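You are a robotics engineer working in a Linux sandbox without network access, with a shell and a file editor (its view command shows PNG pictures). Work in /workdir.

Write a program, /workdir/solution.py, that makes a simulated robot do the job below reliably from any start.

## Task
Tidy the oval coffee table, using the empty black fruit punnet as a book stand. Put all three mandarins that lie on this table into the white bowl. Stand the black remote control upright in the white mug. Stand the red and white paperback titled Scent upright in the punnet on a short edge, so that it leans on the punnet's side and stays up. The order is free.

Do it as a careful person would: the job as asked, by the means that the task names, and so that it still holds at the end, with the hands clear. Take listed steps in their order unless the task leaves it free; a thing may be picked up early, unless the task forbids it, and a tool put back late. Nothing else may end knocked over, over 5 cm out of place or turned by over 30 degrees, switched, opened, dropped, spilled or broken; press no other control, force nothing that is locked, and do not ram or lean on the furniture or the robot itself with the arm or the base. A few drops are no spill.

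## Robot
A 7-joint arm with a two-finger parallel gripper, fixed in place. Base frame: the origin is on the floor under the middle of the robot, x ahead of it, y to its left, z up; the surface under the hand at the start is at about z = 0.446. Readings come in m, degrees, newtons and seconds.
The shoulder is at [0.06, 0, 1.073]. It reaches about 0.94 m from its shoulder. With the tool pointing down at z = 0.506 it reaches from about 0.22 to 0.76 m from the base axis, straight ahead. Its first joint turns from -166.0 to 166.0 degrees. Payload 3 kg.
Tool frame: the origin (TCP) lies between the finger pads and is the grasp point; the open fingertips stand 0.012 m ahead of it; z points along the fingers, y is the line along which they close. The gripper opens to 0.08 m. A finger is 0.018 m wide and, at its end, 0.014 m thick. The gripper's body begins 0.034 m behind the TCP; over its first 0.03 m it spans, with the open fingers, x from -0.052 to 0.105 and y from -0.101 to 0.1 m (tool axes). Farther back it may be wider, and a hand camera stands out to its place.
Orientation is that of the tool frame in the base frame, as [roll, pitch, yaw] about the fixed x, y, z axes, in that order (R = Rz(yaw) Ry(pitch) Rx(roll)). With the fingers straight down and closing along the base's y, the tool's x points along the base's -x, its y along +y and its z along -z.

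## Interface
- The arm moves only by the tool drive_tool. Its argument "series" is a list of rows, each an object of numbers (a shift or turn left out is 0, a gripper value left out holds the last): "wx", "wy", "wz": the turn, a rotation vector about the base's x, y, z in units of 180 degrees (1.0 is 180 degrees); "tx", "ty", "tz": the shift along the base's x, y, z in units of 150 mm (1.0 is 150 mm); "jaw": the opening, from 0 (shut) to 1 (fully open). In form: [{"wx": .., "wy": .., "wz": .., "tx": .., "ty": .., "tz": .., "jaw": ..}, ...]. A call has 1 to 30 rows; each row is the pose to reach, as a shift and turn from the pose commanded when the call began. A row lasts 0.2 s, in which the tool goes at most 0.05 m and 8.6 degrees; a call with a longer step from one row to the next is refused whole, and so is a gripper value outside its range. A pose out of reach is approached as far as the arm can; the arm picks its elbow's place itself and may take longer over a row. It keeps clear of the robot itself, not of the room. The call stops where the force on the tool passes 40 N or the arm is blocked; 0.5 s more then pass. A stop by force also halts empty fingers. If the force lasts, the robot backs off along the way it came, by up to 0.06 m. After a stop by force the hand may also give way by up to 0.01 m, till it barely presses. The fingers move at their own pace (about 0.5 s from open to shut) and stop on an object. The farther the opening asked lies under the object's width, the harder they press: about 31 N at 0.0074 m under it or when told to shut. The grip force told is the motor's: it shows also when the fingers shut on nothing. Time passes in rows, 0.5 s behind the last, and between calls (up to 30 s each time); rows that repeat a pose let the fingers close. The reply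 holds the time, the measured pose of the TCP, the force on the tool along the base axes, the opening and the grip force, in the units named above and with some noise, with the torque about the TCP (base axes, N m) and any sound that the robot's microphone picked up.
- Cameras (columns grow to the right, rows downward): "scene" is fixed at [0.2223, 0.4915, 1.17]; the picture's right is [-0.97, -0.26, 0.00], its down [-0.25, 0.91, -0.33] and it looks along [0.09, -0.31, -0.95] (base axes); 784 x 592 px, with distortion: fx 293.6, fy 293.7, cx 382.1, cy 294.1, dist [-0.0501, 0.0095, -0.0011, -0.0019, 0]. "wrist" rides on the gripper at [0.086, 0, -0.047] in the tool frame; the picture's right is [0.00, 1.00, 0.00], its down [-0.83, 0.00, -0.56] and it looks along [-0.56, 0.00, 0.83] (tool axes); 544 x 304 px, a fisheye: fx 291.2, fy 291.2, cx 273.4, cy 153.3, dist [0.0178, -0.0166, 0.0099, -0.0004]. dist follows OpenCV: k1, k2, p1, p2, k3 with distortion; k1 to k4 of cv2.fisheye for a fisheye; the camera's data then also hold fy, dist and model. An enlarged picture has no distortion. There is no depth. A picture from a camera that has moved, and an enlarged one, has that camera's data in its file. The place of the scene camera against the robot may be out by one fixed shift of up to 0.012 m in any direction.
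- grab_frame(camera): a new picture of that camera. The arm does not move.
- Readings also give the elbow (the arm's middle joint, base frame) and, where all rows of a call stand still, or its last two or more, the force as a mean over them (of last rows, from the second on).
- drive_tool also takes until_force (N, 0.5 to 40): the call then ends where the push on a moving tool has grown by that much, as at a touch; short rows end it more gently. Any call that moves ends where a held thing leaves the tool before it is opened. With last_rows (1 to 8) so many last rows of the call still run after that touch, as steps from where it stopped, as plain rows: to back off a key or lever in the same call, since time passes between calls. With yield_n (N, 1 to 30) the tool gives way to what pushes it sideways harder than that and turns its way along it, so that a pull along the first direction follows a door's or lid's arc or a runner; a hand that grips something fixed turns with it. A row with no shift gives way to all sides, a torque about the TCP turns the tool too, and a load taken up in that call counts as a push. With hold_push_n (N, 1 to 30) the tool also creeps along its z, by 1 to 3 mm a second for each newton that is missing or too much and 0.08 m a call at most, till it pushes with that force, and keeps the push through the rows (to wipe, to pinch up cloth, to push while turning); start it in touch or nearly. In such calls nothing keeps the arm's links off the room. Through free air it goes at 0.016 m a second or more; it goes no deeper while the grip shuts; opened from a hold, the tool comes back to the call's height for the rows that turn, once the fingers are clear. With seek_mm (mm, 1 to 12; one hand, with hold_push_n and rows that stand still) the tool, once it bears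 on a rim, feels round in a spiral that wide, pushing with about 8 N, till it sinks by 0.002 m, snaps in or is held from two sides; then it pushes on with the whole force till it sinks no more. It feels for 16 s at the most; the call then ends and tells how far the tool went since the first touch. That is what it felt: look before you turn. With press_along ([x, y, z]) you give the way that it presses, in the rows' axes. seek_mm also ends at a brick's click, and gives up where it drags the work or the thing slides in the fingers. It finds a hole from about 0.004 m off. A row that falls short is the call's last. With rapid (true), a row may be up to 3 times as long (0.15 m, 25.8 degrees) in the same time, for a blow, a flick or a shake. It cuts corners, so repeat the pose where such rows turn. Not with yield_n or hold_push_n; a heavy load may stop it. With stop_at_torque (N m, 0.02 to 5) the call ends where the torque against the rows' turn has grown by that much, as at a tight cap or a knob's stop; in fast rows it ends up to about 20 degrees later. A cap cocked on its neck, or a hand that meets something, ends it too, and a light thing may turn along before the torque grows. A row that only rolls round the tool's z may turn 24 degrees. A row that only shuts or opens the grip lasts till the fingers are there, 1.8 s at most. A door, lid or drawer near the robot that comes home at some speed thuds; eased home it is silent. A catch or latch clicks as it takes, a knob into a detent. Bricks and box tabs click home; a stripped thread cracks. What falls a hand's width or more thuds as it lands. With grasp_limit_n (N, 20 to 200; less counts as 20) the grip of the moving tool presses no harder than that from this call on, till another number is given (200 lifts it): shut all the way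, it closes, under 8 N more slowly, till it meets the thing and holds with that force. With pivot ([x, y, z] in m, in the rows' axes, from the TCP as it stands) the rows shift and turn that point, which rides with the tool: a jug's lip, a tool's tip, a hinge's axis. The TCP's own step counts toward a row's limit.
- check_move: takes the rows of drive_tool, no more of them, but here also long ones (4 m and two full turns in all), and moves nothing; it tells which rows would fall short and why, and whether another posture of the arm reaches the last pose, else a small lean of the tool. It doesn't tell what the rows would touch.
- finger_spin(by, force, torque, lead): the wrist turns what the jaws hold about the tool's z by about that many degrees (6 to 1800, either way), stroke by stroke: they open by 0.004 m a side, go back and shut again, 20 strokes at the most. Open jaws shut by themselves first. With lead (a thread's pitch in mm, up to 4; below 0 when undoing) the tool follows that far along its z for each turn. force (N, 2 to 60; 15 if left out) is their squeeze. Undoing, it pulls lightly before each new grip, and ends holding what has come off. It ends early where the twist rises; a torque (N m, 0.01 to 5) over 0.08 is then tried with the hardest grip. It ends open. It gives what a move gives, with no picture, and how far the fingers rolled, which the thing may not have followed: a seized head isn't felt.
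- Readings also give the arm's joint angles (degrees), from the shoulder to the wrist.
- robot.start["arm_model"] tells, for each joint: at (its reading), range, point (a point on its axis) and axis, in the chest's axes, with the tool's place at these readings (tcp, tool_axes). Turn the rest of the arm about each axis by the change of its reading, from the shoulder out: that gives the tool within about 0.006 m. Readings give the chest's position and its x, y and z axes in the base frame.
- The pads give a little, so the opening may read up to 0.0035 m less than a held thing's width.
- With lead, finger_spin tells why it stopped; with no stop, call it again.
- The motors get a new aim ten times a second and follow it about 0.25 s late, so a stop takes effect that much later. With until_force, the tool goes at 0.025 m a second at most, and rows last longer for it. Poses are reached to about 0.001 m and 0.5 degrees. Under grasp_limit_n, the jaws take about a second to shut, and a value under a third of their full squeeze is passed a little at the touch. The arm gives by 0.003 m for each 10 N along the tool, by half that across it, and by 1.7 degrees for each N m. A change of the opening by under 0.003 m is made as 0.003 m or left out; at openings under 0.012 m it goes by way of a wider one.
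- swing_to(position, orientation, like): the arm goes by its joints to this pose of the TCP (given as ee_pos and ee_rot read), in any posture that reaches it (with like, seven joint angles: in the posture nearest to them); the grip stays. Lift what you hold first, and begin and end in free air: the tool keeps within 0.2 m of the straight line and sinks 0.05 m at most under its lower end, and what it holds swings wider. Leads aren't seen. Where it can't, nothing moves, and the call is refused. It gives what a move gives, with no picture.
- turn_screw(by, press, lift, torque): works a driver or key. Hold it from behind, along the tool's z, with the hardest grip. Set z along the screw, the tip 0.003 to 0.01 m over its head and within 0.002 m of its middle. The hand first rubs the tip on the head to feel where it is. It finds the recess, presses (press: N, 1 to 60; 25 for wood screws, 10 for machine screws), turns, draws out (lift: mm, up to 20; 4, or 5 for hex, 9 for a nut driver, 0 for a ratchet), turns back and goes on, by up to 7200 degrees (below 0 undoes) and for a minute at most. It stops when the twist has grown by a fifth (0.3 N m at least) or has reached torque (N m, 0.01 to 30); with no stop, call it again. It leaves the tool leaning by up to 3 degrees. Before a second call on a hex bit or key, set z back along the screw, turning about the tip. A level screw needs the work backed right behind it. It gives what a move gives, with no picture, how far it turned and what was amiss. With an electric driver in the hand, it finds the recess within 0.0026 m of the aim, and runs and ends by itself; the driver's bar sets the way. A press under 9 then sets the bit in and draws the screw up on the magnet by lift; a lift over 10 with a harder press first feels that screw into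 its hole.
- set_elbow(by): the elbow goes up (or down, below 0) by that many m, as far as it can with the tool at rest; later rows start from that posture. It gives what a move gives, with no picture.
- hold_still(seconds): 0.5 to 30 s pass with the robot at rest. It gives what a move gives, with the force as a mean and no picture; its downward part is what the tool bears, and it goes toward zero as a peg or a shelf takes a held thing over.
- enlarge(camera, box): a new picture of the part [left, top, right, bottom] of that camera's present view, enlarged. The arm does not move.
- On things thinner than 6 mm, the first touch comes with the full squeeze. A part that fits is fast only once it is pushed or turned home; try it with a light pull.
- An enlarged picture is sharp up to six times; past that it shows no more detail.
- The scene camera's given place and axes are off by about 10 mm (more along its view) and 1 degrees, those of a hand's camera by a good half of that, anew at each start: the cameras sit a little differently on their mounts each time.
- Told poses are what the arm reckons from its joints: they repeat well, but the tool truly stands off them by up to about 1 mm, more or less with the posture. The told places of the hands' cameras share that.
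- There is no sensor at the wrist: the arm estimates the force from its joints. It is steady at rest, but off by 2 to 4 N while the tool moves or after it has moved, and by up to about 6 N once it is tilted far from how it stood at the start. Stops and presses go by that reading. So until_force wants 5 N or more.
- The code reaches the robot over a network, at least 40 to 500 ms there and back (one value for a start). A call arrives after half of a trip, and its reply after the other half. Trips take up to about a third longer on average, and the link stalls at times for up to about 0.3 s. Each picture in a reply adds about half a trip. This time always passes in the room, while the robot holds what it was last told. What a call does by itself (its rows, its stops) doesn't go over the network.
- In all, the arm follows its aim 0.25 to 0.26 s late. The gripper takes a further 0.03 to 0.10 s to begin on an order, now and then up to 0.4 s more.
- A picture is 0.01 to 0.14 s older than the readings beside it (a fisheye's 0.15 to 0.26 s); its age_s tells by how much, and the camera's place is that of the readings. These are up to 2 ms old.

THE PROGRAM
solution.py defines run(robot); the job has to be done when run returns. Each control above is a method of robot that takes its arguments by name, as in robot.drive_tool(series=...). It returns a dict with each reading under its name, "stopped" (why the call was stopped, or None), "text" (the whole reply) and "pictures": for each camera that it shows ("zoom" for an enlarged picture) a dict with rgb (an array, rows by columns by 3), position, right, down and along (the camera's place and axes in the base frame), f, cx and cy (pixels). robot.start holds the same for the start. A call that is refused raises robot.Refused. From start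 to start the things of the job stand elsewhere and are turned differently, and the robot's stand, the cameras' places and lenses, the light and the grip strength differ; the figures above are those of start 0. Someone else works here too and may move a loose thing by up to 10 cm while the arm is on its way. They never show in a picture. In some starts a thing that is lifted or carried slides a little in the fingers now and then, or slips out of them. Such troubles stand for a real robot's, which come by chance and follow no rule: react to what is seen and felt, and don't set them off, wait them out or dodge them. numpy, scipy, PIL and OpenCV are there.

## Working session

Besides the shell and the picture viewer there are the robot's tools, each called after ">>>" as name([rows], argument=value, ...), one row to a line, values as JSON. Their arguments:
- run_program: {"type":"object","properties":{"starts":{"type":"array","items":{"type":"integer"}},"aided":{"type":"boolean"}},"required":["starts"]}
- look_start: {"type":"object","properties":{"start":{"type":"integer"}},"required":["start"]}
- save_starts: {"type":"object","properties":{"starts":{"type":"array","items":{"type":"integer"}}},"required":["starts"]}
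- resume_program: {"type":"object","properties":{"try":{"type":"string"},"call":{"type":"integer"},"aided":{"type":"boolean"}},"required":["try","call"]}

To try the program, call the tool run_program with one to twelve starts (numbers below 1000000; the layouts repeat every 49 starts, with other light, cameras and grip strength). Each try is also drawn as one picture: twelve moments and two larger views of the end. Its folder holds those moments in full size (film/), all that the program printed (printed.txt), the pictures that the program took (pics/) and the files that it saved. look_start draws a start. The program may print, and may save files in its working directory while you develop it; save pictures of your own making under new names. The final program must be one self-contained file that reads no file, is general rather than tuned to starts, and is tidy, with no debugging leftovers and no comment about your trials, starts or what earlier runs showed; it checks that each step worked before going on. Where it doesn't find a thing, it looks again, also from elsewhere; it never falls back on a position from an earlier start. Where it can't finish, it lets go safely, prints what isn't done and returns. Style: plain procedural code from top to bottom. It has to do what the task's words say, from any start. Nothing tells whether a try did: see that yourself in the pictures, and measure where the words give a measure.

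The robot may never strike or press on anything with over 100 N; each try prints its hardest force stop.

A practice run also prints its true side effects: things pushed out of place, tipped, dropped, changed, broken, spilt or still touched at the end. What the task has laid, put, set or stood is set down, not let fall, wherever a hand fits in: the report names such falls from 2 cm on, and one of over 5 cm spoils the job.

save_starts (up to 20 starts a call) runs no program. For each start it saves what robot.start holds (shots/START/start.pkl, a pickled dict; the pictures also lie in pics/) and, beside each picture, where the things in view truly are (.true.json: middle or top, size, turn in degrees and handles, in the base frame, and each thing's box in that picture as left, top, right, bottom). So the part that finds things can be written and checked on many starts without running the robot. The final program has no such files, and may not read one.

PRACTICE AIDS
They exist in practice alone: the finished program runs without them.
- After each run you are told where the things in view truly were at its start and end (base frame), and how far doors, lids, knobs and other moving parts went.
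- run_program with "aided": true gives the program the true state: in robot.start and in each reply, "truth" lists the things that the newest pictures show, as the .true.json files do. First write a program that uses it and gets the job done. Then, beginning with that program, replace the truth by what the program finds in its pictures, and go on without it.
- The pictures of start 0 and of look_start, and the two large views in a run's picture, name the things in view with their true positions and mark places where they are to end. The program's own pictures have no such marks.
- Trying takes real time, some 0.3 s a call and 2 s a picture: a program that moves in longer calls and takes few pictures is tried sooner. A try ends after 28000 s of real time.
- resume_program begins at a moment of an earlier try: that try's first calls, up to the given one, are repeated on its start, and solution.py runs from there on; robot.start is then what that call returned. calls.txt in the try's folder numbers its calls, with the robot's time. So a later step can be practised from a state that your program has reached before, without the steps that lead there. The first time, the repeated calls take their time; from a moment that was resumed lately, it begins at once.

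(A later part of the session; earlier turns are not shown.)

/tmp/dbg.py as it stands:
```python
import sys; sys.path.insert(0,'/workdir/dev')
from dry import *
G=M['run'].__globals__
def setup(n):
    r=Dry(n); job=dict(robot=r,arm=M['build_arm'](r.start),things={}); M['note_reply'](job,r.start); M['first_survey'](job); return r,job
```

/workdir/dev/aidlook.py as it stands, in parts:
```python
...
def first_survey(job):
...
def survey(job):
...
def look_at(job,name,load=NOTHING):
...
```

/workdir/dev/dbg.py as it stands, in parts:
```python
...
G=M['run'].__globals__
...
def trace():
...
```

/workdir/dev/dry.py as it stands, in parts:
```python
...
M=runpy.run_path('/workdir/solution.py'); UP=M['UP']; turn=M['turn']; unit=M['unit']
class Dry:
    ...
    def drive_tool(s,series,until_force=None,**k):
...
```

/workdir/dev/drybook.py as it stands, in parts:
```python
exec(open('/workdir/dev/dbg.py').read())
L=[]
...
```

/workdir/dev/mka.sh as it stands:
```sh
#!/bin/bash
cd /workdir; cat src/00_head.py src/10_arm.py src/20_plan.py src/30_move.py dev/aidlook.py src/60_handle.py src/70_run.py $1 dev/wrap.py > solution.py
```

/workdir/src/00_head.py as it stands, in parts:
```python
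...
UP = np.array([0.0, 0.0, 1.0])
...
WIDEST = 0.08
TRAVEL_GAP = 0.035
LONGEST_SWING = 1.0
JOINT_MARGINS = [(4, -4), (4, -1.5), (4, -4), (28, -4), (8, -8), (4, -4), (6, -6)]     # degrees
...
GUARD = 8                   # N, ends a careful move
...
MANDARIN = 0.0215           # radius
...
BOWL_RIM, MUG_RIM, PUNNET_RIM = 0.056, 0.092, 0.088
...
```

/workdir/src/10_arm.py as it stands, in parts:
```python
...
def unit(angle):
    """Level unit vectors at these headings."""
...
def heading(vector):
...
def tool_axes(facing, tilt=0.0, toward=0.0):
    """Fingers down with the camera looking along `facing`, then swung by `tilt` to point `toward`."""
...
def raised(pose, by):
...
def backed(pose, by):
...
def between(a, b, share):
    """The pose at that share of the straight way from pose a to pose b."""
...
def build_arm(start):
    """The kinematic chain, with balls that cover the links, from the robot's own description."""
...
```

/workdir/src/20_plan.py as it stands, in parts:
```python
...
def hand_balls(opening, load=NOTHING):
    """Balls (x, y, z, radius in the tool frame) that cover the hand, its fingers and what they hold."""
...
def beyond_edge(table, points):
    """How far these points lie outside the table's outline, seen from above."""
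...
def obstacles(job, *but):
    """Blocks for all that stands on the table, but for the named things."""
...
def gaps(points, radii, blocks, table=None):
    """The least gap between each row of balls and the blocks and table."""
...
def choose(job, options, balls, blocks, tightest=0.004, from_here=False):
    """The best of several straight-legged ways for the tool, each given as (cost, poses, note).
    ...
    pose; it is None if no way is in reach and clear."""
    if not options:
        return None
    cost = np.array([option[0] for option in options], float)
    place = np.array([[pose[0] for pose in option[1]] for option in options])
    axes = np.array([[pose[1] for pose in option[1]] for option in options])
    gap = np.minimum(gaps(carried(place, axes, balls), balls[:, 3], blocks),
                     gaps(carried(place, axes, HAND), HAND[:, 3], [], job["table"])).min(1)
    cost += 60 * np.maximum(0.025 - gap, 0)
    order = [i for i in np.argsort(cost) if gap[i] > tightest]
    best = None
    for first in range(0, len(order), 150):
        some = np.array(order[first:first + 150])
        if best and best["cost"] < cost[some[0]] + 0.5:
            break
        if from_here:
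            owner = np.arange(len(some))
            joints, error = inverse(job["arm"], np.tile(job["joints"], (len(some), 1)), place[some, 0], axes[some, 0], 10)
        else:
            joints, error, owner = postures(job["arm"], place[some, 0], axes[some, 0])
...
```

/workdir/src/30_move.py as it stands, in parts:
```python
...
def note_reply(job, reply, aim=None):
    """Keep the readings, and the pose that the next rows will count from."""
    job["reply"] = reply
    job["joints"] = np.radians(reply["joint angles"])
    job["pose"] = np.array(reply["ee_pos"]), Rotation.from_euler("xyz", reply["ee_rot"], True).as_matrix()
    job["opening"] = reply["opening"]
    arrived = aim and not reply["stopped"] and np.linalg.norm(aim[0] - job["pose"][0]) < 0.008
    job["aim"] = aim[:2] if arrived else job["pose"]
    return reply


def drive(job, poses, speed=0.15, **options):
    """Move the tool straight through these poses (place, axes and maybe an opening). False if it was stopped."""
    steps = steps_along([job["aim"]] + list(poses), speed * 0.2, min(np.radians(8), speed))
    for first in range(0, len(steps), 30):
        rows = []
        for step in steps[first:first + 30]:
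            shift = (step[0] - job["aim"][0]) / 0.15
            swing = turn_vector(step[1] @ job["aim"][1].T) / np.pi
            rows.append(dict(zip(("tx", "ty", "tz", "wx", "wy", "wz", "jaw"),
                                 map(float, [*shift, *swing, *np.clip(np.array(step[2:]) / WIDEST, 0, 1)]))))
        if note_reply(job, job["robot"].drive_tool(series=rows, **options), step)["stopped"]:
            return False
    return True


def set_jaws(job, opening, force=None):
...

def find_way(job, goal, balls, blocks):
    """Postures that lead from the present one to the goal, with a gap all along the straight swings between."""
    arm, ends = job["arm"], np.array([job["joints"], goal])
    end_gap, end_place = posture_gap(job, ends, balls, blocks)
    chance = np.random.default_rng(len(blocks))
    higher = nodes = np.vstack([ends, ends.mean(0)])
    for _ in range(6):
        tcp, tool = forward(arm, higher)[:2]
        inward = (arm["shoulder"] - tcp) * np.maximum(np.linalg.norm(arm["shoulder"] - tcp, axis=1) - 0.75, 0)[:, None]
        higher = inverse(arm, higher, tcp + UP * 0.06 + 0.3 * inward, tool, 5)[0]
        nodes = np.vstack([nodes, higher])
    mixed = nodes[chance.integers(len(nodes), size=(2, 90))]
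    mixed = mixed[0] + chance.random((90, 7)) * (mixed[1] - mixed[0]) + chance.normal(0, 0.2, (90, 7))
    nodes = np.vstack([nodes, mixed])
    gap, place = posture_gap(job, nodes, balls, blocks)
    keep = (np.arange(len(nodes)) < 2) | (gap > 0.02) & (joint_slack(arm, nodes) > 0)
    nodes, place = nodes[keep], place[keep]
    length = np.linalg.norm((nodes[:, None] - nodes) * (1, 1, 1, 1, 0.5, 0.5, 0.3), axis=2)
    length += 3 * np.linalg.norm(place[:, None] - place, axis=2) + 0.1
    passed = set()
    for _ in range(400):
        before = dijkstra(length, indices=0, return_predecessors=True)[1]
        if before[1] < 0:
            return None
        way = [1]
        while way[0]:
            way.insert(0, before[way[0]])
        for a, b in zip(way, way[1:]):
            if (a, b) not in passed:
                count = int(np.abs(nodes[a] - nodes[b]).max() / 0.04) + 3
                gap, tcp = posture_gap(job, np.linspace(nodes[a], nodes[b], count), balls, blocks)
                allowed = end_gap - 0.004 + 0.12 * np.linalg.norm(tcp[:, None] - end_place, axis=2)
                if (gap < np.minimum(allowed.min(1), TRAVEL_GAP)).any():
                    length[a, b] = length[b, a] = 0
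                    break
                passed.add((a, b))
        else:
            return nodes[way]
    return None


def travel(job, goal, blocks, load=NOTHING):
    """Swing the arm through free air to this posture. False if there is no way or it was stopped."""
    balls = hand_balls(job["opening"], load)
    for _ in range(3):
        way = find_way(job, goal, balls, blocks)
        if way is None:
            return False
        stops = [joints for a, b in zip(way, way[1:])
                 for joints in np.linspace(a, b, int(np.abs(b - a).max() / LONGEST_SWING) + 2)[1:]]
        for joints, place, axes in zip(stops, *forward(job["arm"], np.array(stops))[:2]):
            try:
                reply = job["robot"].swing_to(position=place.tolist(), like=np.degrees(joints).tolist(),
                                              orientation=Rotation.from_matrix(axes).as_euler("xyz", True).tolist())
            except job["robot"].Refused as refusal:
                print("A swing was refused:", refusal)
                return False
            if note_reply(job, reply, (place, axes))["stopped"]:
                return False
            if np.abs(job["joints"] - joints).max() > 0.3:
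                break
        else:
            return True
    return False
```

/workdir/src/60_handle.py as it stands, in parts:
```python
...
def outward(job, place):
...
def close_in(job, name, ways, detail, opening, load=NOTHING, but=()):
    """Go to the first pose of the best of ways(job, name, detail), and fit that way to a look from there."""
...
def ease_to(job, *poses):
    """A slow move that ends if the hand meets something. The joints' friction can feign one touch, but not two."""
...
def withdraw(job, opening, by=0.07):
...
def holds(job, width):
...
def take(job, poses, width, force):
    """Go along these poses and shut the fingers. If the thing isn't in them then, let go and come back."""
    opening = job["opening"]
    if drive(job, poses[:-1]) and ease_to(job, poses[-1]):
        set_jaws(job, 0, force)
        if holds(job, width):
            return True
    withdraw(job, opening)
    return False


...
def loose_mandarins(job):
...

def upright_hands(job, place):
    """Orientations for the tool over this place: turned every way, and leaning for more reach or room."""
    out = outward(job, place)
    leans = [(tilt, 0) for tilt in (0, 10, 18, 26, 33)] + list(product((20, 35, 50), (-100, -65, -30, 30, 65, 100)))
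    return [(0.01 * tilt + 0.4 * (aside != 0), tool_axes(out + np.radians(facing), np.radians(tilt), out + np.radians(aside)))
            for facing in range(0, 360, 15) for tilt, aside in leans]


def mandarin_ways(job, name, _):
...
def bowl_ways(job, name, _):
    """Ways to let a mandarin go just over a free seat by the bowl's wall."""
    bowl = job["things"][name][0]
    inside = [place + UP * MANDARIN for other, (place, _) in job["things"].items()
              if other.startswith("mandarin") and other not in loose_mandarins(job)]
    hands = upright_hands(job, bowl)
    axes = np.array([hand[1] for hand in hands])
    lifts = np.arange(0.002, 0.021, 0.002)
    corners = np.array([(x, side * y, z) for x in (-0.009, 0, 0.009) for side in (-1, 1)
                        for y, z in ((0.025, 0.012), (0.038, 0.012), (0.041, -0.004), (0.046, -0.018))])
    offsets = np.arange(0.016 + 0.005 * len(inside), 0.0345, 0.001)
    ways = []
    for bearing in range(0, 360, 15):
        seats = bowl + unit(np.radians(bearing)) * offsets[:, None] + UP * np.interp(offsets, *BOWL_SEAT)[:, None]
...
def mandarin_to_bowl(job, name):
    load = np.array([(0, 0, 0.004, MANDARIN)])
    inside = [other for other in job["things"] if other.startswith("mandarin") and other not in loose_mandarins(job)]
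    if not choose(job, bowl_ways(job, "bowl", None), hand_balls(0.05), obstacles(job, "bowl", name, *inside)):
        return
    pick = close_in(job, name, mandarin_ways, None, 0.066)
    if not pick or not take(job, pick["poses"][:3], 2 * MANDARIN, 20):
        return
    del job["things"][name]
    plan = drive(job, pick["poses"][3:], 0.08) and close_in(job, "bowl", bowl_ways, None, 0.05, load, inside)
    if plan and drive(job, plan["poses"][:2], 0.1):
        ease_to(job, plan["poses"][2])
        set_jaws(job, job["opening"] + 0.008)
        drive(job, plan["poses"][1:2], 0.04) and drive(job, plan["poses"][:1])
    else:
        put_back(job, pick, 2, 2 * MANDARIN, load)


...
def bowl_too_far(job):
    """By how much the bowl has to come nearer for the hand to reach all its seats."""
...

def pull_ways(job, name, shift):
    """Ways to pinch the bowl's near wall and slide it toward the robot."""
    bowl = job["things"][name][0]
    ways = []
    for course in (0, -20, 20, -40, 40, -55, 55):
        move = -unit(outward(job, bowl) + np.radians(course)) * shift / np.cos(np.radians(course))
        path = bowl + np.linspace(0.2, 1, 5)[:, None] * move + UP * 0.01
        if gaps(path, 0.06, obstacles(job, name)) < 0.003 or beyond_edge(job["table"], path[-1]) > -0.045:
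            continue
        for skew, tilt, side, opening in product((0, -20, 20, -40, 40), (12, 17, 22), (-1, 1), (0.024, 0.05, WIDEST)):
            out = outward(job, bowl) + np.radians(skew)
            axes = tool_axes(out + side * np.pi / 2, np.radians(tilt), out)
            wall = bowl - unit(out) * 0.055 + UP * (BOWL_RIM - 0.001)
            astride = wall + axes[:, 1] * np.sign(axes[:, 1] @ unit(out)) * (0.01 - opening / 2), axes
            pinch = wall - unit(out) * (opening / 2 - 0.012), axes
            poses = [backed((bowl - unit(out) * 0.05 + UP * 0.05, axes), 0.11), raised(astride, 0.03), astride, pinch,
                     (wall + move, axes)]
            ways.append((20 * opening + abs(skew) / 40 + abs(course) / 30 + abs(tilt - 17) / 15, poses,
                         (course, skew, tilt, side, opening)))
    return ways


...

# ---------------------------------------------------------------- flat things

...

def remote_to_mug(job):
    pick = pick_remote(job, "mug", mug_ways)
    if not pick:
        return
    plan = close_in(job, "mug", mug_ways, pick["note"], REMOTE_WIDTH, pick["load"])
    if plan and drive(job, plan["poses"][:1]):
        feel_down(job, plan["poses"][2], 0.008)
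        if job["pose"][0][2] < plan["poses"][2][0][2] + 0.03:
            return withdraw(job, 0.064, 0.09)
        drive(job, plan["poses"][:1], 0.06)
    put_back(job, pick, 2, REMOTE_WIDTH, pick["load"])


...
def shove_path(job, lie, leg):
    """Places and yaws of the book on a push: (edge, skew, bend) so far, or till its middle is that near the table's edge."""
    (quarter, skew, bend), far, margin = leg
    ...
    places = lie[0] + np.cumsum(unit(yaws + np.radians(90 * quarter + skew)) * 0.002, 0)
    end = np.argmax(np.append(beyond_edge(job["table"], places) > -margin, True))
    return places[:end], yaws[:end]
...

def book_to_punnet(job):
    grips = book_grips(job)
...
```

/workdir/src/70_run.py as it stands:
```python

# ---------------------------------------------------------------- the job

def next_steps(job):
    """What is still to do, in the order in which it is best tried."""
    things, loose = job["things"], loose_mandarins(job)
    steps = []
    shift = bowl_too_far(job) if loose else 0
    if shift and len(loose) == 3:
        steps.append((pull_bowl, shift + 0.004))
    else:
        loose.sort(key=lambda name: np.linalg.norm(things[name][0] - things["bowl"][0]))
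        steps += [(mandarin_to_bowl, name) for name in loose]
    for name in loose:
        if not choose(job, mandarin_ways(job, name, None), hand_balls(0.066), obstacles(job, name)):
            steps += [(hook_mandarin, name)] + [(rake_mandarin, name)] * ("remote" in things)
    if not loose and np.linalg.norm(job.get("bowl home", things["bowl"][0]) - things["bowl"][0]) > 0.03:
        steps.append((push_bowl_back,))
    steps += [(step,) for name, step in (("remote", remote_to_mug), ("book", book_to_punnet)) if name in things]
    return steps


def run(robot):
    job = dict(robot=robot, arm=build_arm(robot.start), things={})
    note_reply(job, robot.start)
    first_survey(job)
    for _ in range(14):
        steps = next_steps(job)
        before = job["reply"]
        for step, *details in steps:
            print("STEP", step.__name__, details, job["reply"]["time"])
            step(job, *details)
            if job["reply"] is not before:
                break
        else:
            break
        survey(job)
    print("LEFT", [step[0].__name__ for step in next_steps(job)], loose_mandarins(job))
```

View /workdir/view/a.jpg

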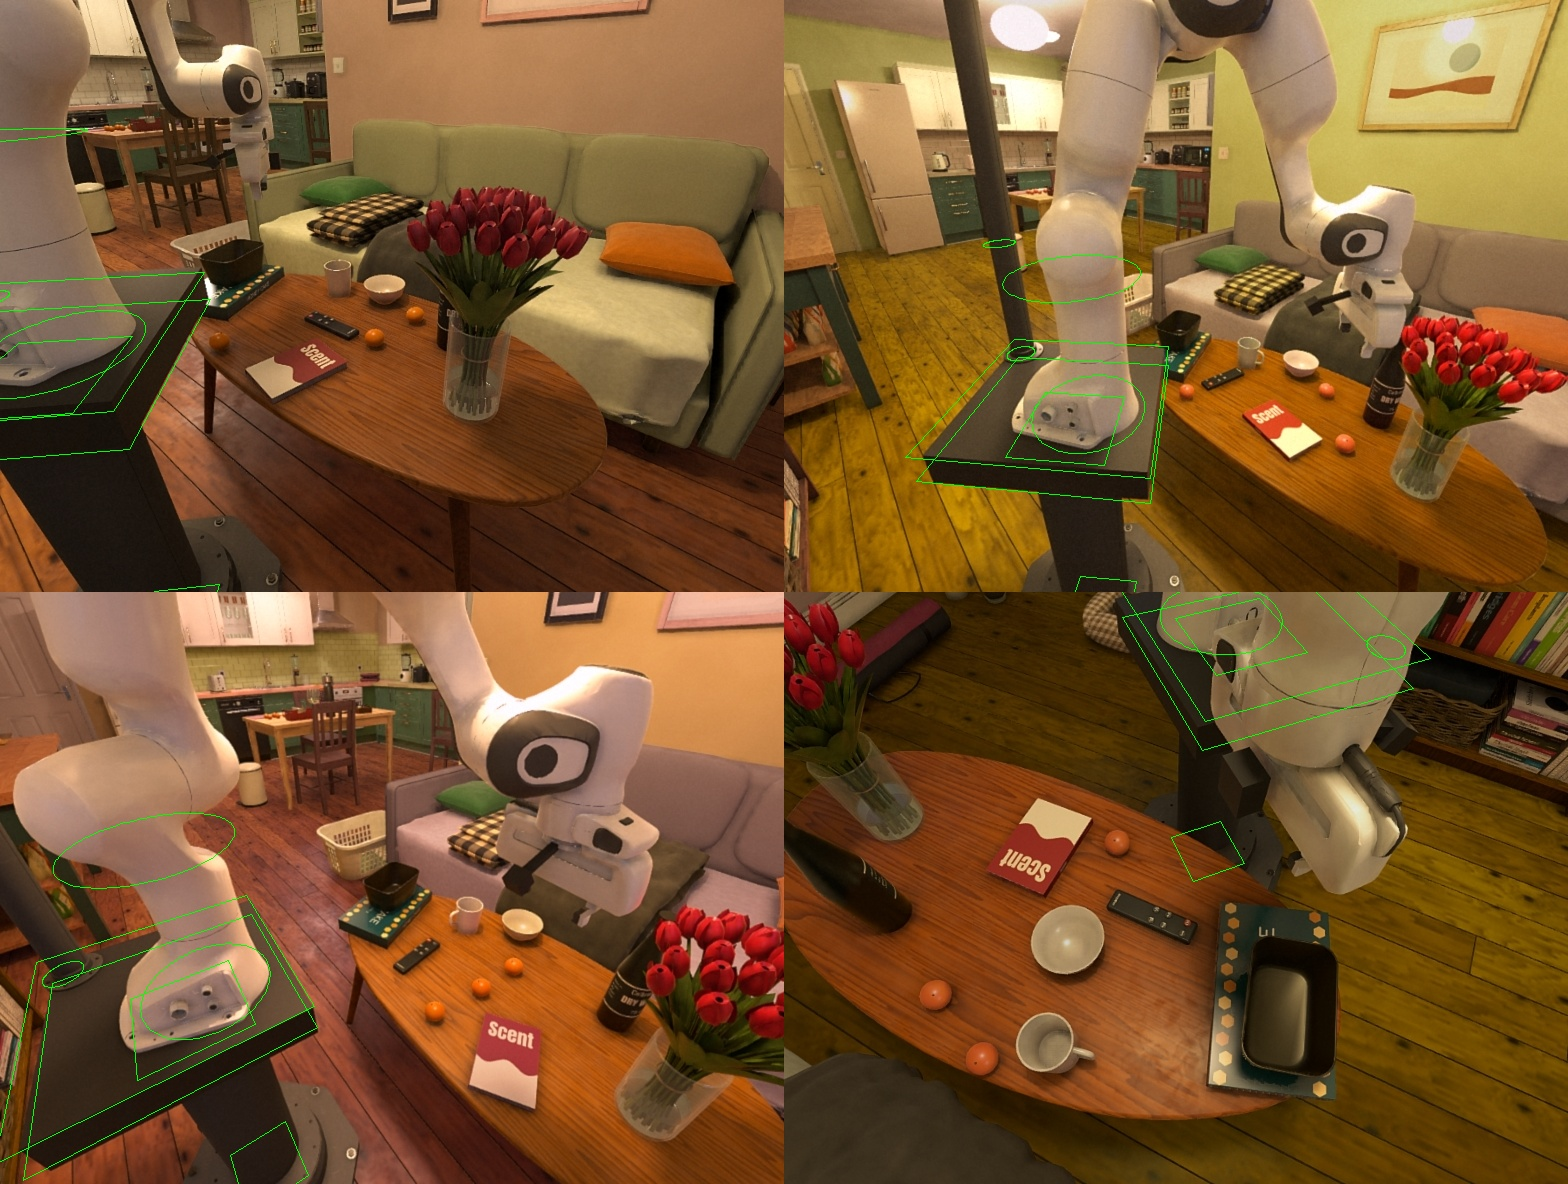

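```bash
cd /workdir && python - <<'E'
import re
def sub(f,a,b):
    s=open(f).read(); assert s.count(a)==1,(f,a,s.count(a)); open(f,'w').write(s.replace(a,b))
f='src/30_move.py'
sub(f,'''    """Keep the readings, and the pose that the next rows will count from."""''','''    """Keep the readings, and the pose that the next rows will count from. True if the tool got to its aim."""''')
sub(f,'''    job["aim"] = aim[:2] if arrived else job["pose"]
    return reply
''','''    job["aim"] = aim[:2] if arrived else job["pose"]
    return arrived
''')
sub(f,'''(place, axes and maybe an opening). False if it was stopped."""''','''(place, axes and maybe an opening). False if it ends short."""''')
sub(f,'''        if note_reply(job, job["robot"].drive_tool(series=rows, **options), step)["stopped"]:
            return False''','''        if not note_reply(job, job["robot"].drive_tool(series=rows, **options), step):
            job["missed"].append(step[:2])
            return False''')
sub(f,'''            if note_reply(job, reply, (place, axes))["stopped"]:''','''            if not note_reply(job, reply, (place, axes)):''')
f='src/20_plan.py'
sub(f,'''    cost += 60 * np.maximum(0.025 - gap, 0)
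''','''    cost += 60 * np.maximum(0.025 - gap, 0)
    for missed in job["missed"]:
        cost += np.exp(-25 * np.linalg.norm(place - missed[0], axis=2) - 2 * np.linalg.norm(axes - missed[1], axis=(2, 3))).max(1)
''')
f='src/60_handle.py'
sub(f,'''        if holds(job, width):
            return True
    withdraw''','''        if holds(job, width):
            return True
        job["missed"].append(poses[-1])
    withdraw''')
sub(f,'''def upright_hands(job, place):''','''def placed_mandarins(job):
    return [name for name in job["things"] if name.startswith("mandarin") and name not in loose_mandarins(job)]


def upright_hands(job, place):''')
sub(f,'''    inside = [place + UP * MANDARIN for other, (place, _) in job["things"].items()
              if other.startswith("mandarin") and other not in loose_mandarins(job)]
''','''    inside = [job["things"][other][0] + UP * MANDARIN for other in placed_mandarins(job)]
''')
sub(f,'''    inside = [other for other in job["things"] if other.startswith("mandarin") and other not in loose_mandarins(job)]
    if not choose''','''    inside = placed_mandarins(job)
    if not choose''')
s=open(f).read(); a=s.index('def pull_ways(job'); b=s.index('# ---------------------------------------------------------------- flat things')
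s=s[:a]+'''def pull_ways(job, name, detail):
    """Ways to pinch the bowl's near wall, coming down with that opening, and slide it that far toward the robot."""
    bowl, (opening, shift) = job["things"][name][0], detail
    ways = []
    for course in (0, -20, 20, -40, 40, -55, 55):
        move = -unit(outward(job, bowl) + np.radians(course)) * shift / np.cos(np.radians(course))
        path = bowl + np.linspace(0.2, 1, 5)[:, None] * move + UP * 0.01
        if gaps(path, 0.06, obstacles(job, name, *placed_mandarins(job))) < 0.003 or beyond_edge(job["table"], path[-1]) > -0.045:
            continue
        for skew, tilt, side in product((0, -20, 20, -40, 40), (12, 17, 22), (-1, 1)):
            out = outward(job, bowl) + np.radians(skew)
            axes = tool_axes(out + side * np.pi / 2, np.radians(tilt), out)
            wall = bowl - unit(out) * 0.055 + UP * (BOWL_RIM - 0.001)
            astride = wall + axes[:, 1] * np.sign(axes[:, 1] @ unit(out)) * (0.01 - opening / 2), axes
            pinch = wall - unit(out) * (opening / 2 - 0.012), axes
            poses = [backed((bowl - unit(out) * 0.05 + UP * 0.05, axes), 0.11), raised(astride, 0.03), astride, pinch,
                     (wall + move, axes)]
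            ways.append((abs(skew) / 40 + abs(course) / 30 + abs(tilt - 17) / 15, poses, (course, skew, tilt, side)))
    return ways


def note_bowl_shift(job):
    """Look where the hand has left the bowl, and add that shift to those that have to be undone."""
    before = job["things"]["bowl"][0]
    look_at(job, "bowl")
    job["bowl shift"] += job["things"]["bowl"][0] - before


def pull_bowl(job, name):
    shift = bowl_too_far(job) + 0.004
    for opening in (0.024, 0.05, WIDEST):
        plan = close_in(job, name, pull_ways, (opening, shift), opening, but=placed_mandarins(job))
        if plan:
            break
    else:
        return
    if drive(job, plan["poses"][:2]) and ease_to(job, plan["poses"][2]):
        steps = [between(*plan["poses"][2:4], share) + (opening + (0.016 - opening) * share,) for share in np.linspace(0, 1, 9)[1:]]
        if drive(job, steps, 0.03):
            set_jaws(job, 0, 20)
            drive(job, plan["poses"][4:], 0.025, until_force=2 * GUARD)
    withdraw(job, 0.022, 0.1)
    note_bowl_shift(job)


def push_ways(job, name, move):
    """Ways to push the bowl along about this move, with the edges of both fingers or with the back of one."""
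    bowl = job["things"][name][0]
    ways = []
    for skew, short, tilt, facing in product((0, -12, 12, -24, 24, -36, 36), (0.004, 0.015, 0.025, 0.035), (10, 20, 30), (0, 90, 180, 270)):
        course = heading(move) + np.radians(skew)
        far = move @ unit(course) - short
        goal = bowl + unit(course) * far
        if far < 0.006 or beyond_edge(job["table"], goal) > -0.035 or gaps(goal[None], 0.06, obstacles(job, name, *placed_mandarins(job))) < 0:
            continue
        axes = tool_axes(course + np.radians(facing), np.radians(tilt), course)
        finger = axes[:, 1] * np.round(axes[:, 1] @ unit(course)) * 0.032
        behind = UP * 0.052 - unit(course) * 0.066 - finger
        begin = bowl + behind - unit(course) * 0.008, axes
        hover = backed((bowl + UP * 0.05 - unit(course) * 0.03, axes), 0.13)
        ways.append((60 * np.linalg.norm(bowl + move - goal) + abs(tilt - 15) / 20 + facing % 180 / 120,
                     [hover, backed(begin, 0.04), begin, (goal + behind, axes)], (skew, short, tilt, facing)))
    return ways


def push_bowl_back(job, name):
    plan = close_in(job, name, push_ways, -job["bowl shift"], 0.05, but=placed_mandarins(job))
    if plan:
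        drive(job, plan["poses"][:2]) and ease_to(job, *plan["poses"][2:])
        drive(job, [(job["aim"][0] + plan["poses"][2][0] - plan["poses"][3][0], job["aim"][1])], 0.04)
        drive(job, plan["poses"][1::-1])
        note_bowl_shift(job)


'''+s[b:]
s=s.replace('def remote_to_mug(job):','def remote_to_mug(job, _):').replace('def book_to_punnet(job):','def book_to_punnet(job, _):')
open(f,'w').write(s)
sub(f,'''    end = np.argmax(np.append(beyond_edge(job["table"], places) > -margin, True))''','''    beyond = beyond_edge(job["table"], places)
    end = np.argmax(np.append(beyond > np.clip(beyond[0] + 0.001, -margin, -0.03), True))''')
open('src/70_run.py','w').write('''

# ---------------------------------------------------------------- the job

def next_steps(job):
    """What is still to do, as steps with the name of the thing that each moves, in the order to try them."""
    things, loose = job["things"], loose_mandarins(job)
    loose.sort(key=lambda name: np.linalg.norm(things[name][0] - things["bowl"][0]))
    steps = [(mandarin_to_bowl, name) for name in loose]
    if loose and bowl_too_far(job):
        steps.insert(len(steps) if placed_mandarins(job) else 0, (pull_bowl, "bowl"))
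    for name in loose:
        if not choose(job, mandarin_ways(job, name, None), hand_balls(0.066), obstacles(job, name)):
            steps += [(hook_mandarin, name)] + [(rake_mandarin, name)] * ("remote" in things)
    if not loose and np.linalg.norm(job["bowl shift"]) > 0.03:
        steps.append((push_bowl_back, "bowl"))
    return steps + [(step, name) for step, name in ((remote_to_mug, "remote"), (book_to_punnet, "book")) if name in things]


def run(robot):
    job = {"robot": robot, "arm": build_arm(robot.start), "things": {}, "missed": [], "bowl shift": np.zeros(3)}
    note_reply(job, robot.start)
    first_survey(job)
    tried = []
    for _ in range(20):
        steps = [(sum(step == old and np.linalg.norm(job["things"][name][0] - place) < 0.02 for old, place in tried), step, name)
                 for step, name in next_steps(job)]
        before = job["reply"]
        for count, step, name in sorted(steps, key=lambda entry: entry[0] // 2):
            if count < 4:
                print("STEP", step.__name__, name, job["reply"]["time"])
                place = job["things"][name][0]
                step(job, name)
                if job["reply"] is not before:
                    tried.append((step, place))
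                    break
        else:
            break
        survey(job)
    print("LEFT", [step[0].__name__ for step in next_steps(job)], loose_mandarins(job), job["bowl shift"])
''')
sub('dev/dbg.py',"things={})","things={},missed=[],**{'bowl shift':np.zeros(3)})")
E
bash dev/mka.sh; cat dev/dryall.sh; cat > /tmp/a.py <<'E'
exec(open('/workdir/dev/dbg.py').read())
trace()
ofw=G['find_way']
def fw(job,goal,balls,blocks):
    w=ofw(job,goal,balls,blocks)
    if w is None: print('    NO WAY',np.degrees(job['joints']).round(),np.degrees(goal).round(),M['posture_gap'](job,np.array([job['joints'],goal]),balls,blocks))
    return w
G['find_way']=fw
M['run'](Dry(int(sys.argv[1])))
E
timeout 250 python /tmp/a.py 26 | grep -v "state\|in hand" | cut -c1-220 | head -50 & timeout 250 python /tmp/a.py 17 | grep -v "state\|in hand" | cut -c1-220 | tail -12; wait
```

```text
#!/bin/bash
cd /tmp; export OMP_NUM_THREADS=1 OPENBLAS_NUM_THREADS=1
echo "$@" | tr ' ' '\n' | xargs -P2 -I{} timeout 200 python /workdir/dev/dry.py -q {} 2>&1 | sort -n | cut -c1-230
STEP book_to_punnet book 175
    NO WAY [ 95.  31. -43.  94.  25.  90.   5.] [ -18.   56.   -5.  142.  105.   40. -120.] (array([0.097, 0.04 ]), array([[ 0.326,  0.508,  0.99 ],
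       [ 0.27 , -0.048,  0.577]]))
    NO WAY [ 95.  31. -43.  94.  25.  90.   5.] [ -18.   56.   -5.  142.  105.   40. -120.] (array([0.097, 0.04 ]), array([[ 0.326,  0.508,  0.99 ],
       [ 0.27 , -0.048,  0.577]]))
    NO WAY [ 95.  31. -43.  94.  25.  90.   5.] [ -18.   56.   -5.  142.  105.   40. -120.] (array([0.097, 0.04 ]), array([[ 0.326,  0.508,  0.99 ],
       [ 0.27 , -0.048,  0.577]]))
  close_in book scoop_ways None
STEP book_to_punnet book 180
  close_in book scoop_ways (((-1, -1, np.float64(0.046), 84), np.float64(0.3490658503988659)), 'c4.03 slack 0.00 room 0.031 gap 0.055')
  close_in punnet punnet_ways ((1.5707963267948966, 0), 'c-0.11 slack 0.19 room 0.083 gap 0.122')
LEFT [] [] [0. 0. 0.]
STEP mandarin_to_bowl mandarin 1 18
  close_in mandarin 1 mandarin_ways None
STEP mandarin_to_bowl mandarin 0 18
  close_in mandarin 0 mandarin_ways ((23, 0.0), 'c0.00 slack 0.29 room 0.091 gap 0.047')
  close_in bowl bowl_ways ((165, np.int64(484)), 'c4.11 slack 0.16 room 0.077 gap 0.056')
   fall 14
STEP mandarin_to_bowl mandarin 1 44
  close_in mandarin 1 mandarin_ways None
STEP mandarin_to_bowl mandarin 2 44
  close_in mandarin 2 mandarin_ways ((184, 0.0), 'c0.00 slack 0.25 room 0.063 gap 0.057')
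  close_in bowl bowl_ways ((300, np.int64(117)), 'c5.50 slack 0.19 room 0.067 gap 0.062')
   fall 12
STEP mandarin_to_bowl mandarin 1 77
  close_in mandarin 1 mandarin_ways None
STEP hook_mandarin mandarin 1 77
  close_in mandarin 1 hook_ways None
STEP rake_mandarin mandarin 1 77
  close_in remote remote_ways ((-1, 80), 'c4.16 slack 0.36 room 0.075 gap 0.046')
    NO WAY [ 59.  66. -10. 122. 109.  20. -25.] [  14.   80.   19.   69.  149.   45. -201.] (array([0.056, 0.039]), array([[0.324, 0.204, 0.52 ],
       [0.732, 0.403, 0.656]]))
  close_in mandarin 1 rake_ways None
STEP mandarin_to_bowl mandarin 1 102
  close_in mandarin 1 mandarin_ways None
STEP hook_mandarin mandarin 1 102
  close_in mandarin 1 hook_ways None
STEP rake_mandarin mandarin 1 102
  close_in remote remote_ways ((-1, 80), 'c4.16 slack 0.36 room 0.075 gap 0.046')
    NO WAY [ 59.  66. -10. 122. 109.  20. -25.] [  14.   80.   19.   69.  149.   45. -201.] (array([0.056, 0.039]), array([[0.324, 0.204, 0.52 ],
       [0.732, 0.403, 0.656]]))
  close_in mandarin 1 rake_ways None
STEP mandarin_to_bowl mandarin 1 126
  close_in mandarin 1 mandarin_ways None
STEP hook_mandarin mandarin 1 126
  close_in mandarin 1 hook_ways None
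STEP remote_to_mug remote 126
  close_in remote remote_ways ((1, 72), 'c2.28 slack 0.39 room 0.017 gap 0.032')
  close_in mug mug_ways (210, 'c0.88 slack 0.32 room 0.025 gap 0.027')
STEP mandarin_to_bowl mandarin 1 163
  close_in mandarin 1 mandarin_ways None
STEP hook_mandarin mandarin 1 163
  close_in mandarin 1 hook_ways None
STEP book_to_punnet book 163
  close_in book shove_ways ((0, -28, 0), 'c3.51 slack 0.07 room 0.034 gap 0.007')
STEP mandarin_to_bowl mandarin 1 196
  close_in mandarin 1 mandarin_ways None
STEP hook_mandarin mandarin 1 196
  close_in mandarin 1 hook_ways None
STEP book_to_punnet book 196
  close_in book scoop_ways (((-1, -1, np.float64(-0.046), 0), np.float64(0.6283185307179586)), 'c3.09 slack 0.18 room 0.049 gap 0.044')
  close_in punnet punnet_ways ((1.5707963267948966, 3.141592653589793), 'c-0.47 slack 0.55 room 0.073 gap 0.124')
```

```bash
cd /workdir && python - <<'E'
def sub(f,a,b):
    s=open(f).read(); assert s.count(a)==1,(f,a,s.count(a)); open(f,'w').write(s.replace(a,b))
f='src/30_move.py'
sub(f,'def find_way(job, goal, balls, blocks):','def find_way(job, goal, balls, blocks, least_gap, samples):')
sub(f,'''    chance = np.random.default_rng(len(blocks))''','''    chance = np.random.default_rng(int(job["reply"]["time"]))''')
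sub(f,'''    mixed = nodes[chance.integers(len(nodes), size=(2, 90))]
    mixed = mixed[0] + chance.random((90, 7)) * (mixed[1] - mixed[0]) + chance.normal(0, 0.2, (90, 7))
''','''    mixed = nodes[chance.integers(len(nodes), size=(2, samples))]
    mixed = mixed[0] + chance.random((samples, 7)) * (mixed[1] - mixed[0]) + chance.normal(0, 0.2, (samples, 7))
''')
sub(f,'np.minimum(allowed.min(1), TRAVEL_GAP)','np.minimum(allowed.min(1), least_gap)')
sub(f,'    for _ in range(400):\n','    for _ in range(4 * samples):\n')
sub(f,'''        way = find_way(job, goal, balls, blocks)
        if way is None:
            return False
''','''        for least_gap, samples in ((0.035, 90), (0.022, 200)):
            way = find_way(job, goal, balls, blocks, least_gap, samples)
            if way is not None:
                break
        else:
            return False
''')
sub('src/00_head.py','TRAVEL_GAP = 0.035\n','')
E
bash dev/mka.sh; sed -i 's/def fw(job,goal,balls,blocks):/def fw(job,goal,balls,blocks,*a):/; s/ofw(job,goal,balls,blocks)/ofw(job,goal,balls,blocks,*a)/' /tmp/a.py; cp /tmp/a.py dev/tr.py
timeout 250 python /tmp/a.py 26 | grep -v "state\|in hand" | cut -c1-220 | head -26 | tail -10 & timeout 250 python /tmp/a.py 17 | grep -v "state\|in hand" | cut -c1-220 | tail -22; wait
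```

```text
  close_in mandarin 1 mandarin_ways None
STEP mandarin_to_bowl mandarin 2 46
  close_in mandarin 2 mandarin_ways ((460, 0.0), 'c0.00 slack 0.36 room 0.061 gap 0.028')
  close_in bowl bowl_ways ((120, np.int64(140)), 'c5.90 slack 0.13 room 0.061 gap 0.049')
   fall 6
STEP mandarin_to_bowl mandarin 1 73
  close_in mandarin 1 mandarin_ways None
STEP hook_mandarin mandarin 1 73
  close_in mandarin 1 hook_ways ((-30, 12, 1, 60), 'c-1.44 slack 0.02 room 0.069 gap 0.014')
STEP mandarin_to_bowl mandarin 1 88
  close_in mandarin 1 mandarin_ways ((93, 0.0), 'c1.48 slack 0.02 room 0.071 gap 0.019')
  close_in bowl bowl_ways ((330, np.int64(140)), 'c5.95 slack 0.13 room 0.059 gap 0.062')
   fall 6
STEP remote_to_mug remote 113
  close_in remote remote_ways ((1, 80), 'c2.00 slack 0.33 room 0.062 gap 0.012')
  close_in mug mug_ways (285, 'c0.83 slack 0.28 room 0.027 gap 0.032')
STEP book_to_punnet book 150
  close_in book shove_ways ((0, 0, 0.016), 'c0.40 slack 0.31 room 0.069 gap 0.050')
STEP book_to_punnet book 171
  close_in book scoop_ways (((-1, -1, np.float64(0.046), 84), np.float64(0.3490658503988659)), 'c4.05 slack 0.00 room 0.031 gap 0.055')
  close_in punnet punnet_ways ((1.5707963267948966, 0), 'c-0.11 slack 0.19 room 0.083 gap 0.122')
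LEFT [] [] [0. 0. 0.]
STEP rake_mandarin mandarin 1 76
  close_in remote remote_ways ((-1, 80), 'c4.16 slack 0.36 room 0.075 gap 0.046')
    NO WAY [ 59.  66. -10. 122. 109.  20. -25.] [  14.   80.   19.   69.  149.   45. -201.] (array([0.056, 0.039]), array([[0.324, 0.204, 0.52 ],
       [0.732, 0.403, 0.656]]))
  close_in mandarin 1 rake_ways ((np.float64(3.972456223810713), 0, 0, 20), 'c3.64 slack 0.00 room 0.027 gap 0.019')
    NO WAY [   4.   70.   18.  100.  146.   62. -208.] [ 58.  66.  -9. 122. 109.  20. -25.] (array([0.034, 0.056]), array([[0.649, 0.312, 0.646],
       [0.324, 0.205, 0.52 ]]))
STEP mandarin_to_bowl mandarin 1 123
  close_in mandarin 1 mandarin_ways ((92, 0.0), 'c0.64 slack 0.09 room 0.056 gap 0.029')
  close_in bowl bowl_ways ((60, np.int64(72)), 'c6.35 slack 0.09 room 0.072 gap 0.057')
```

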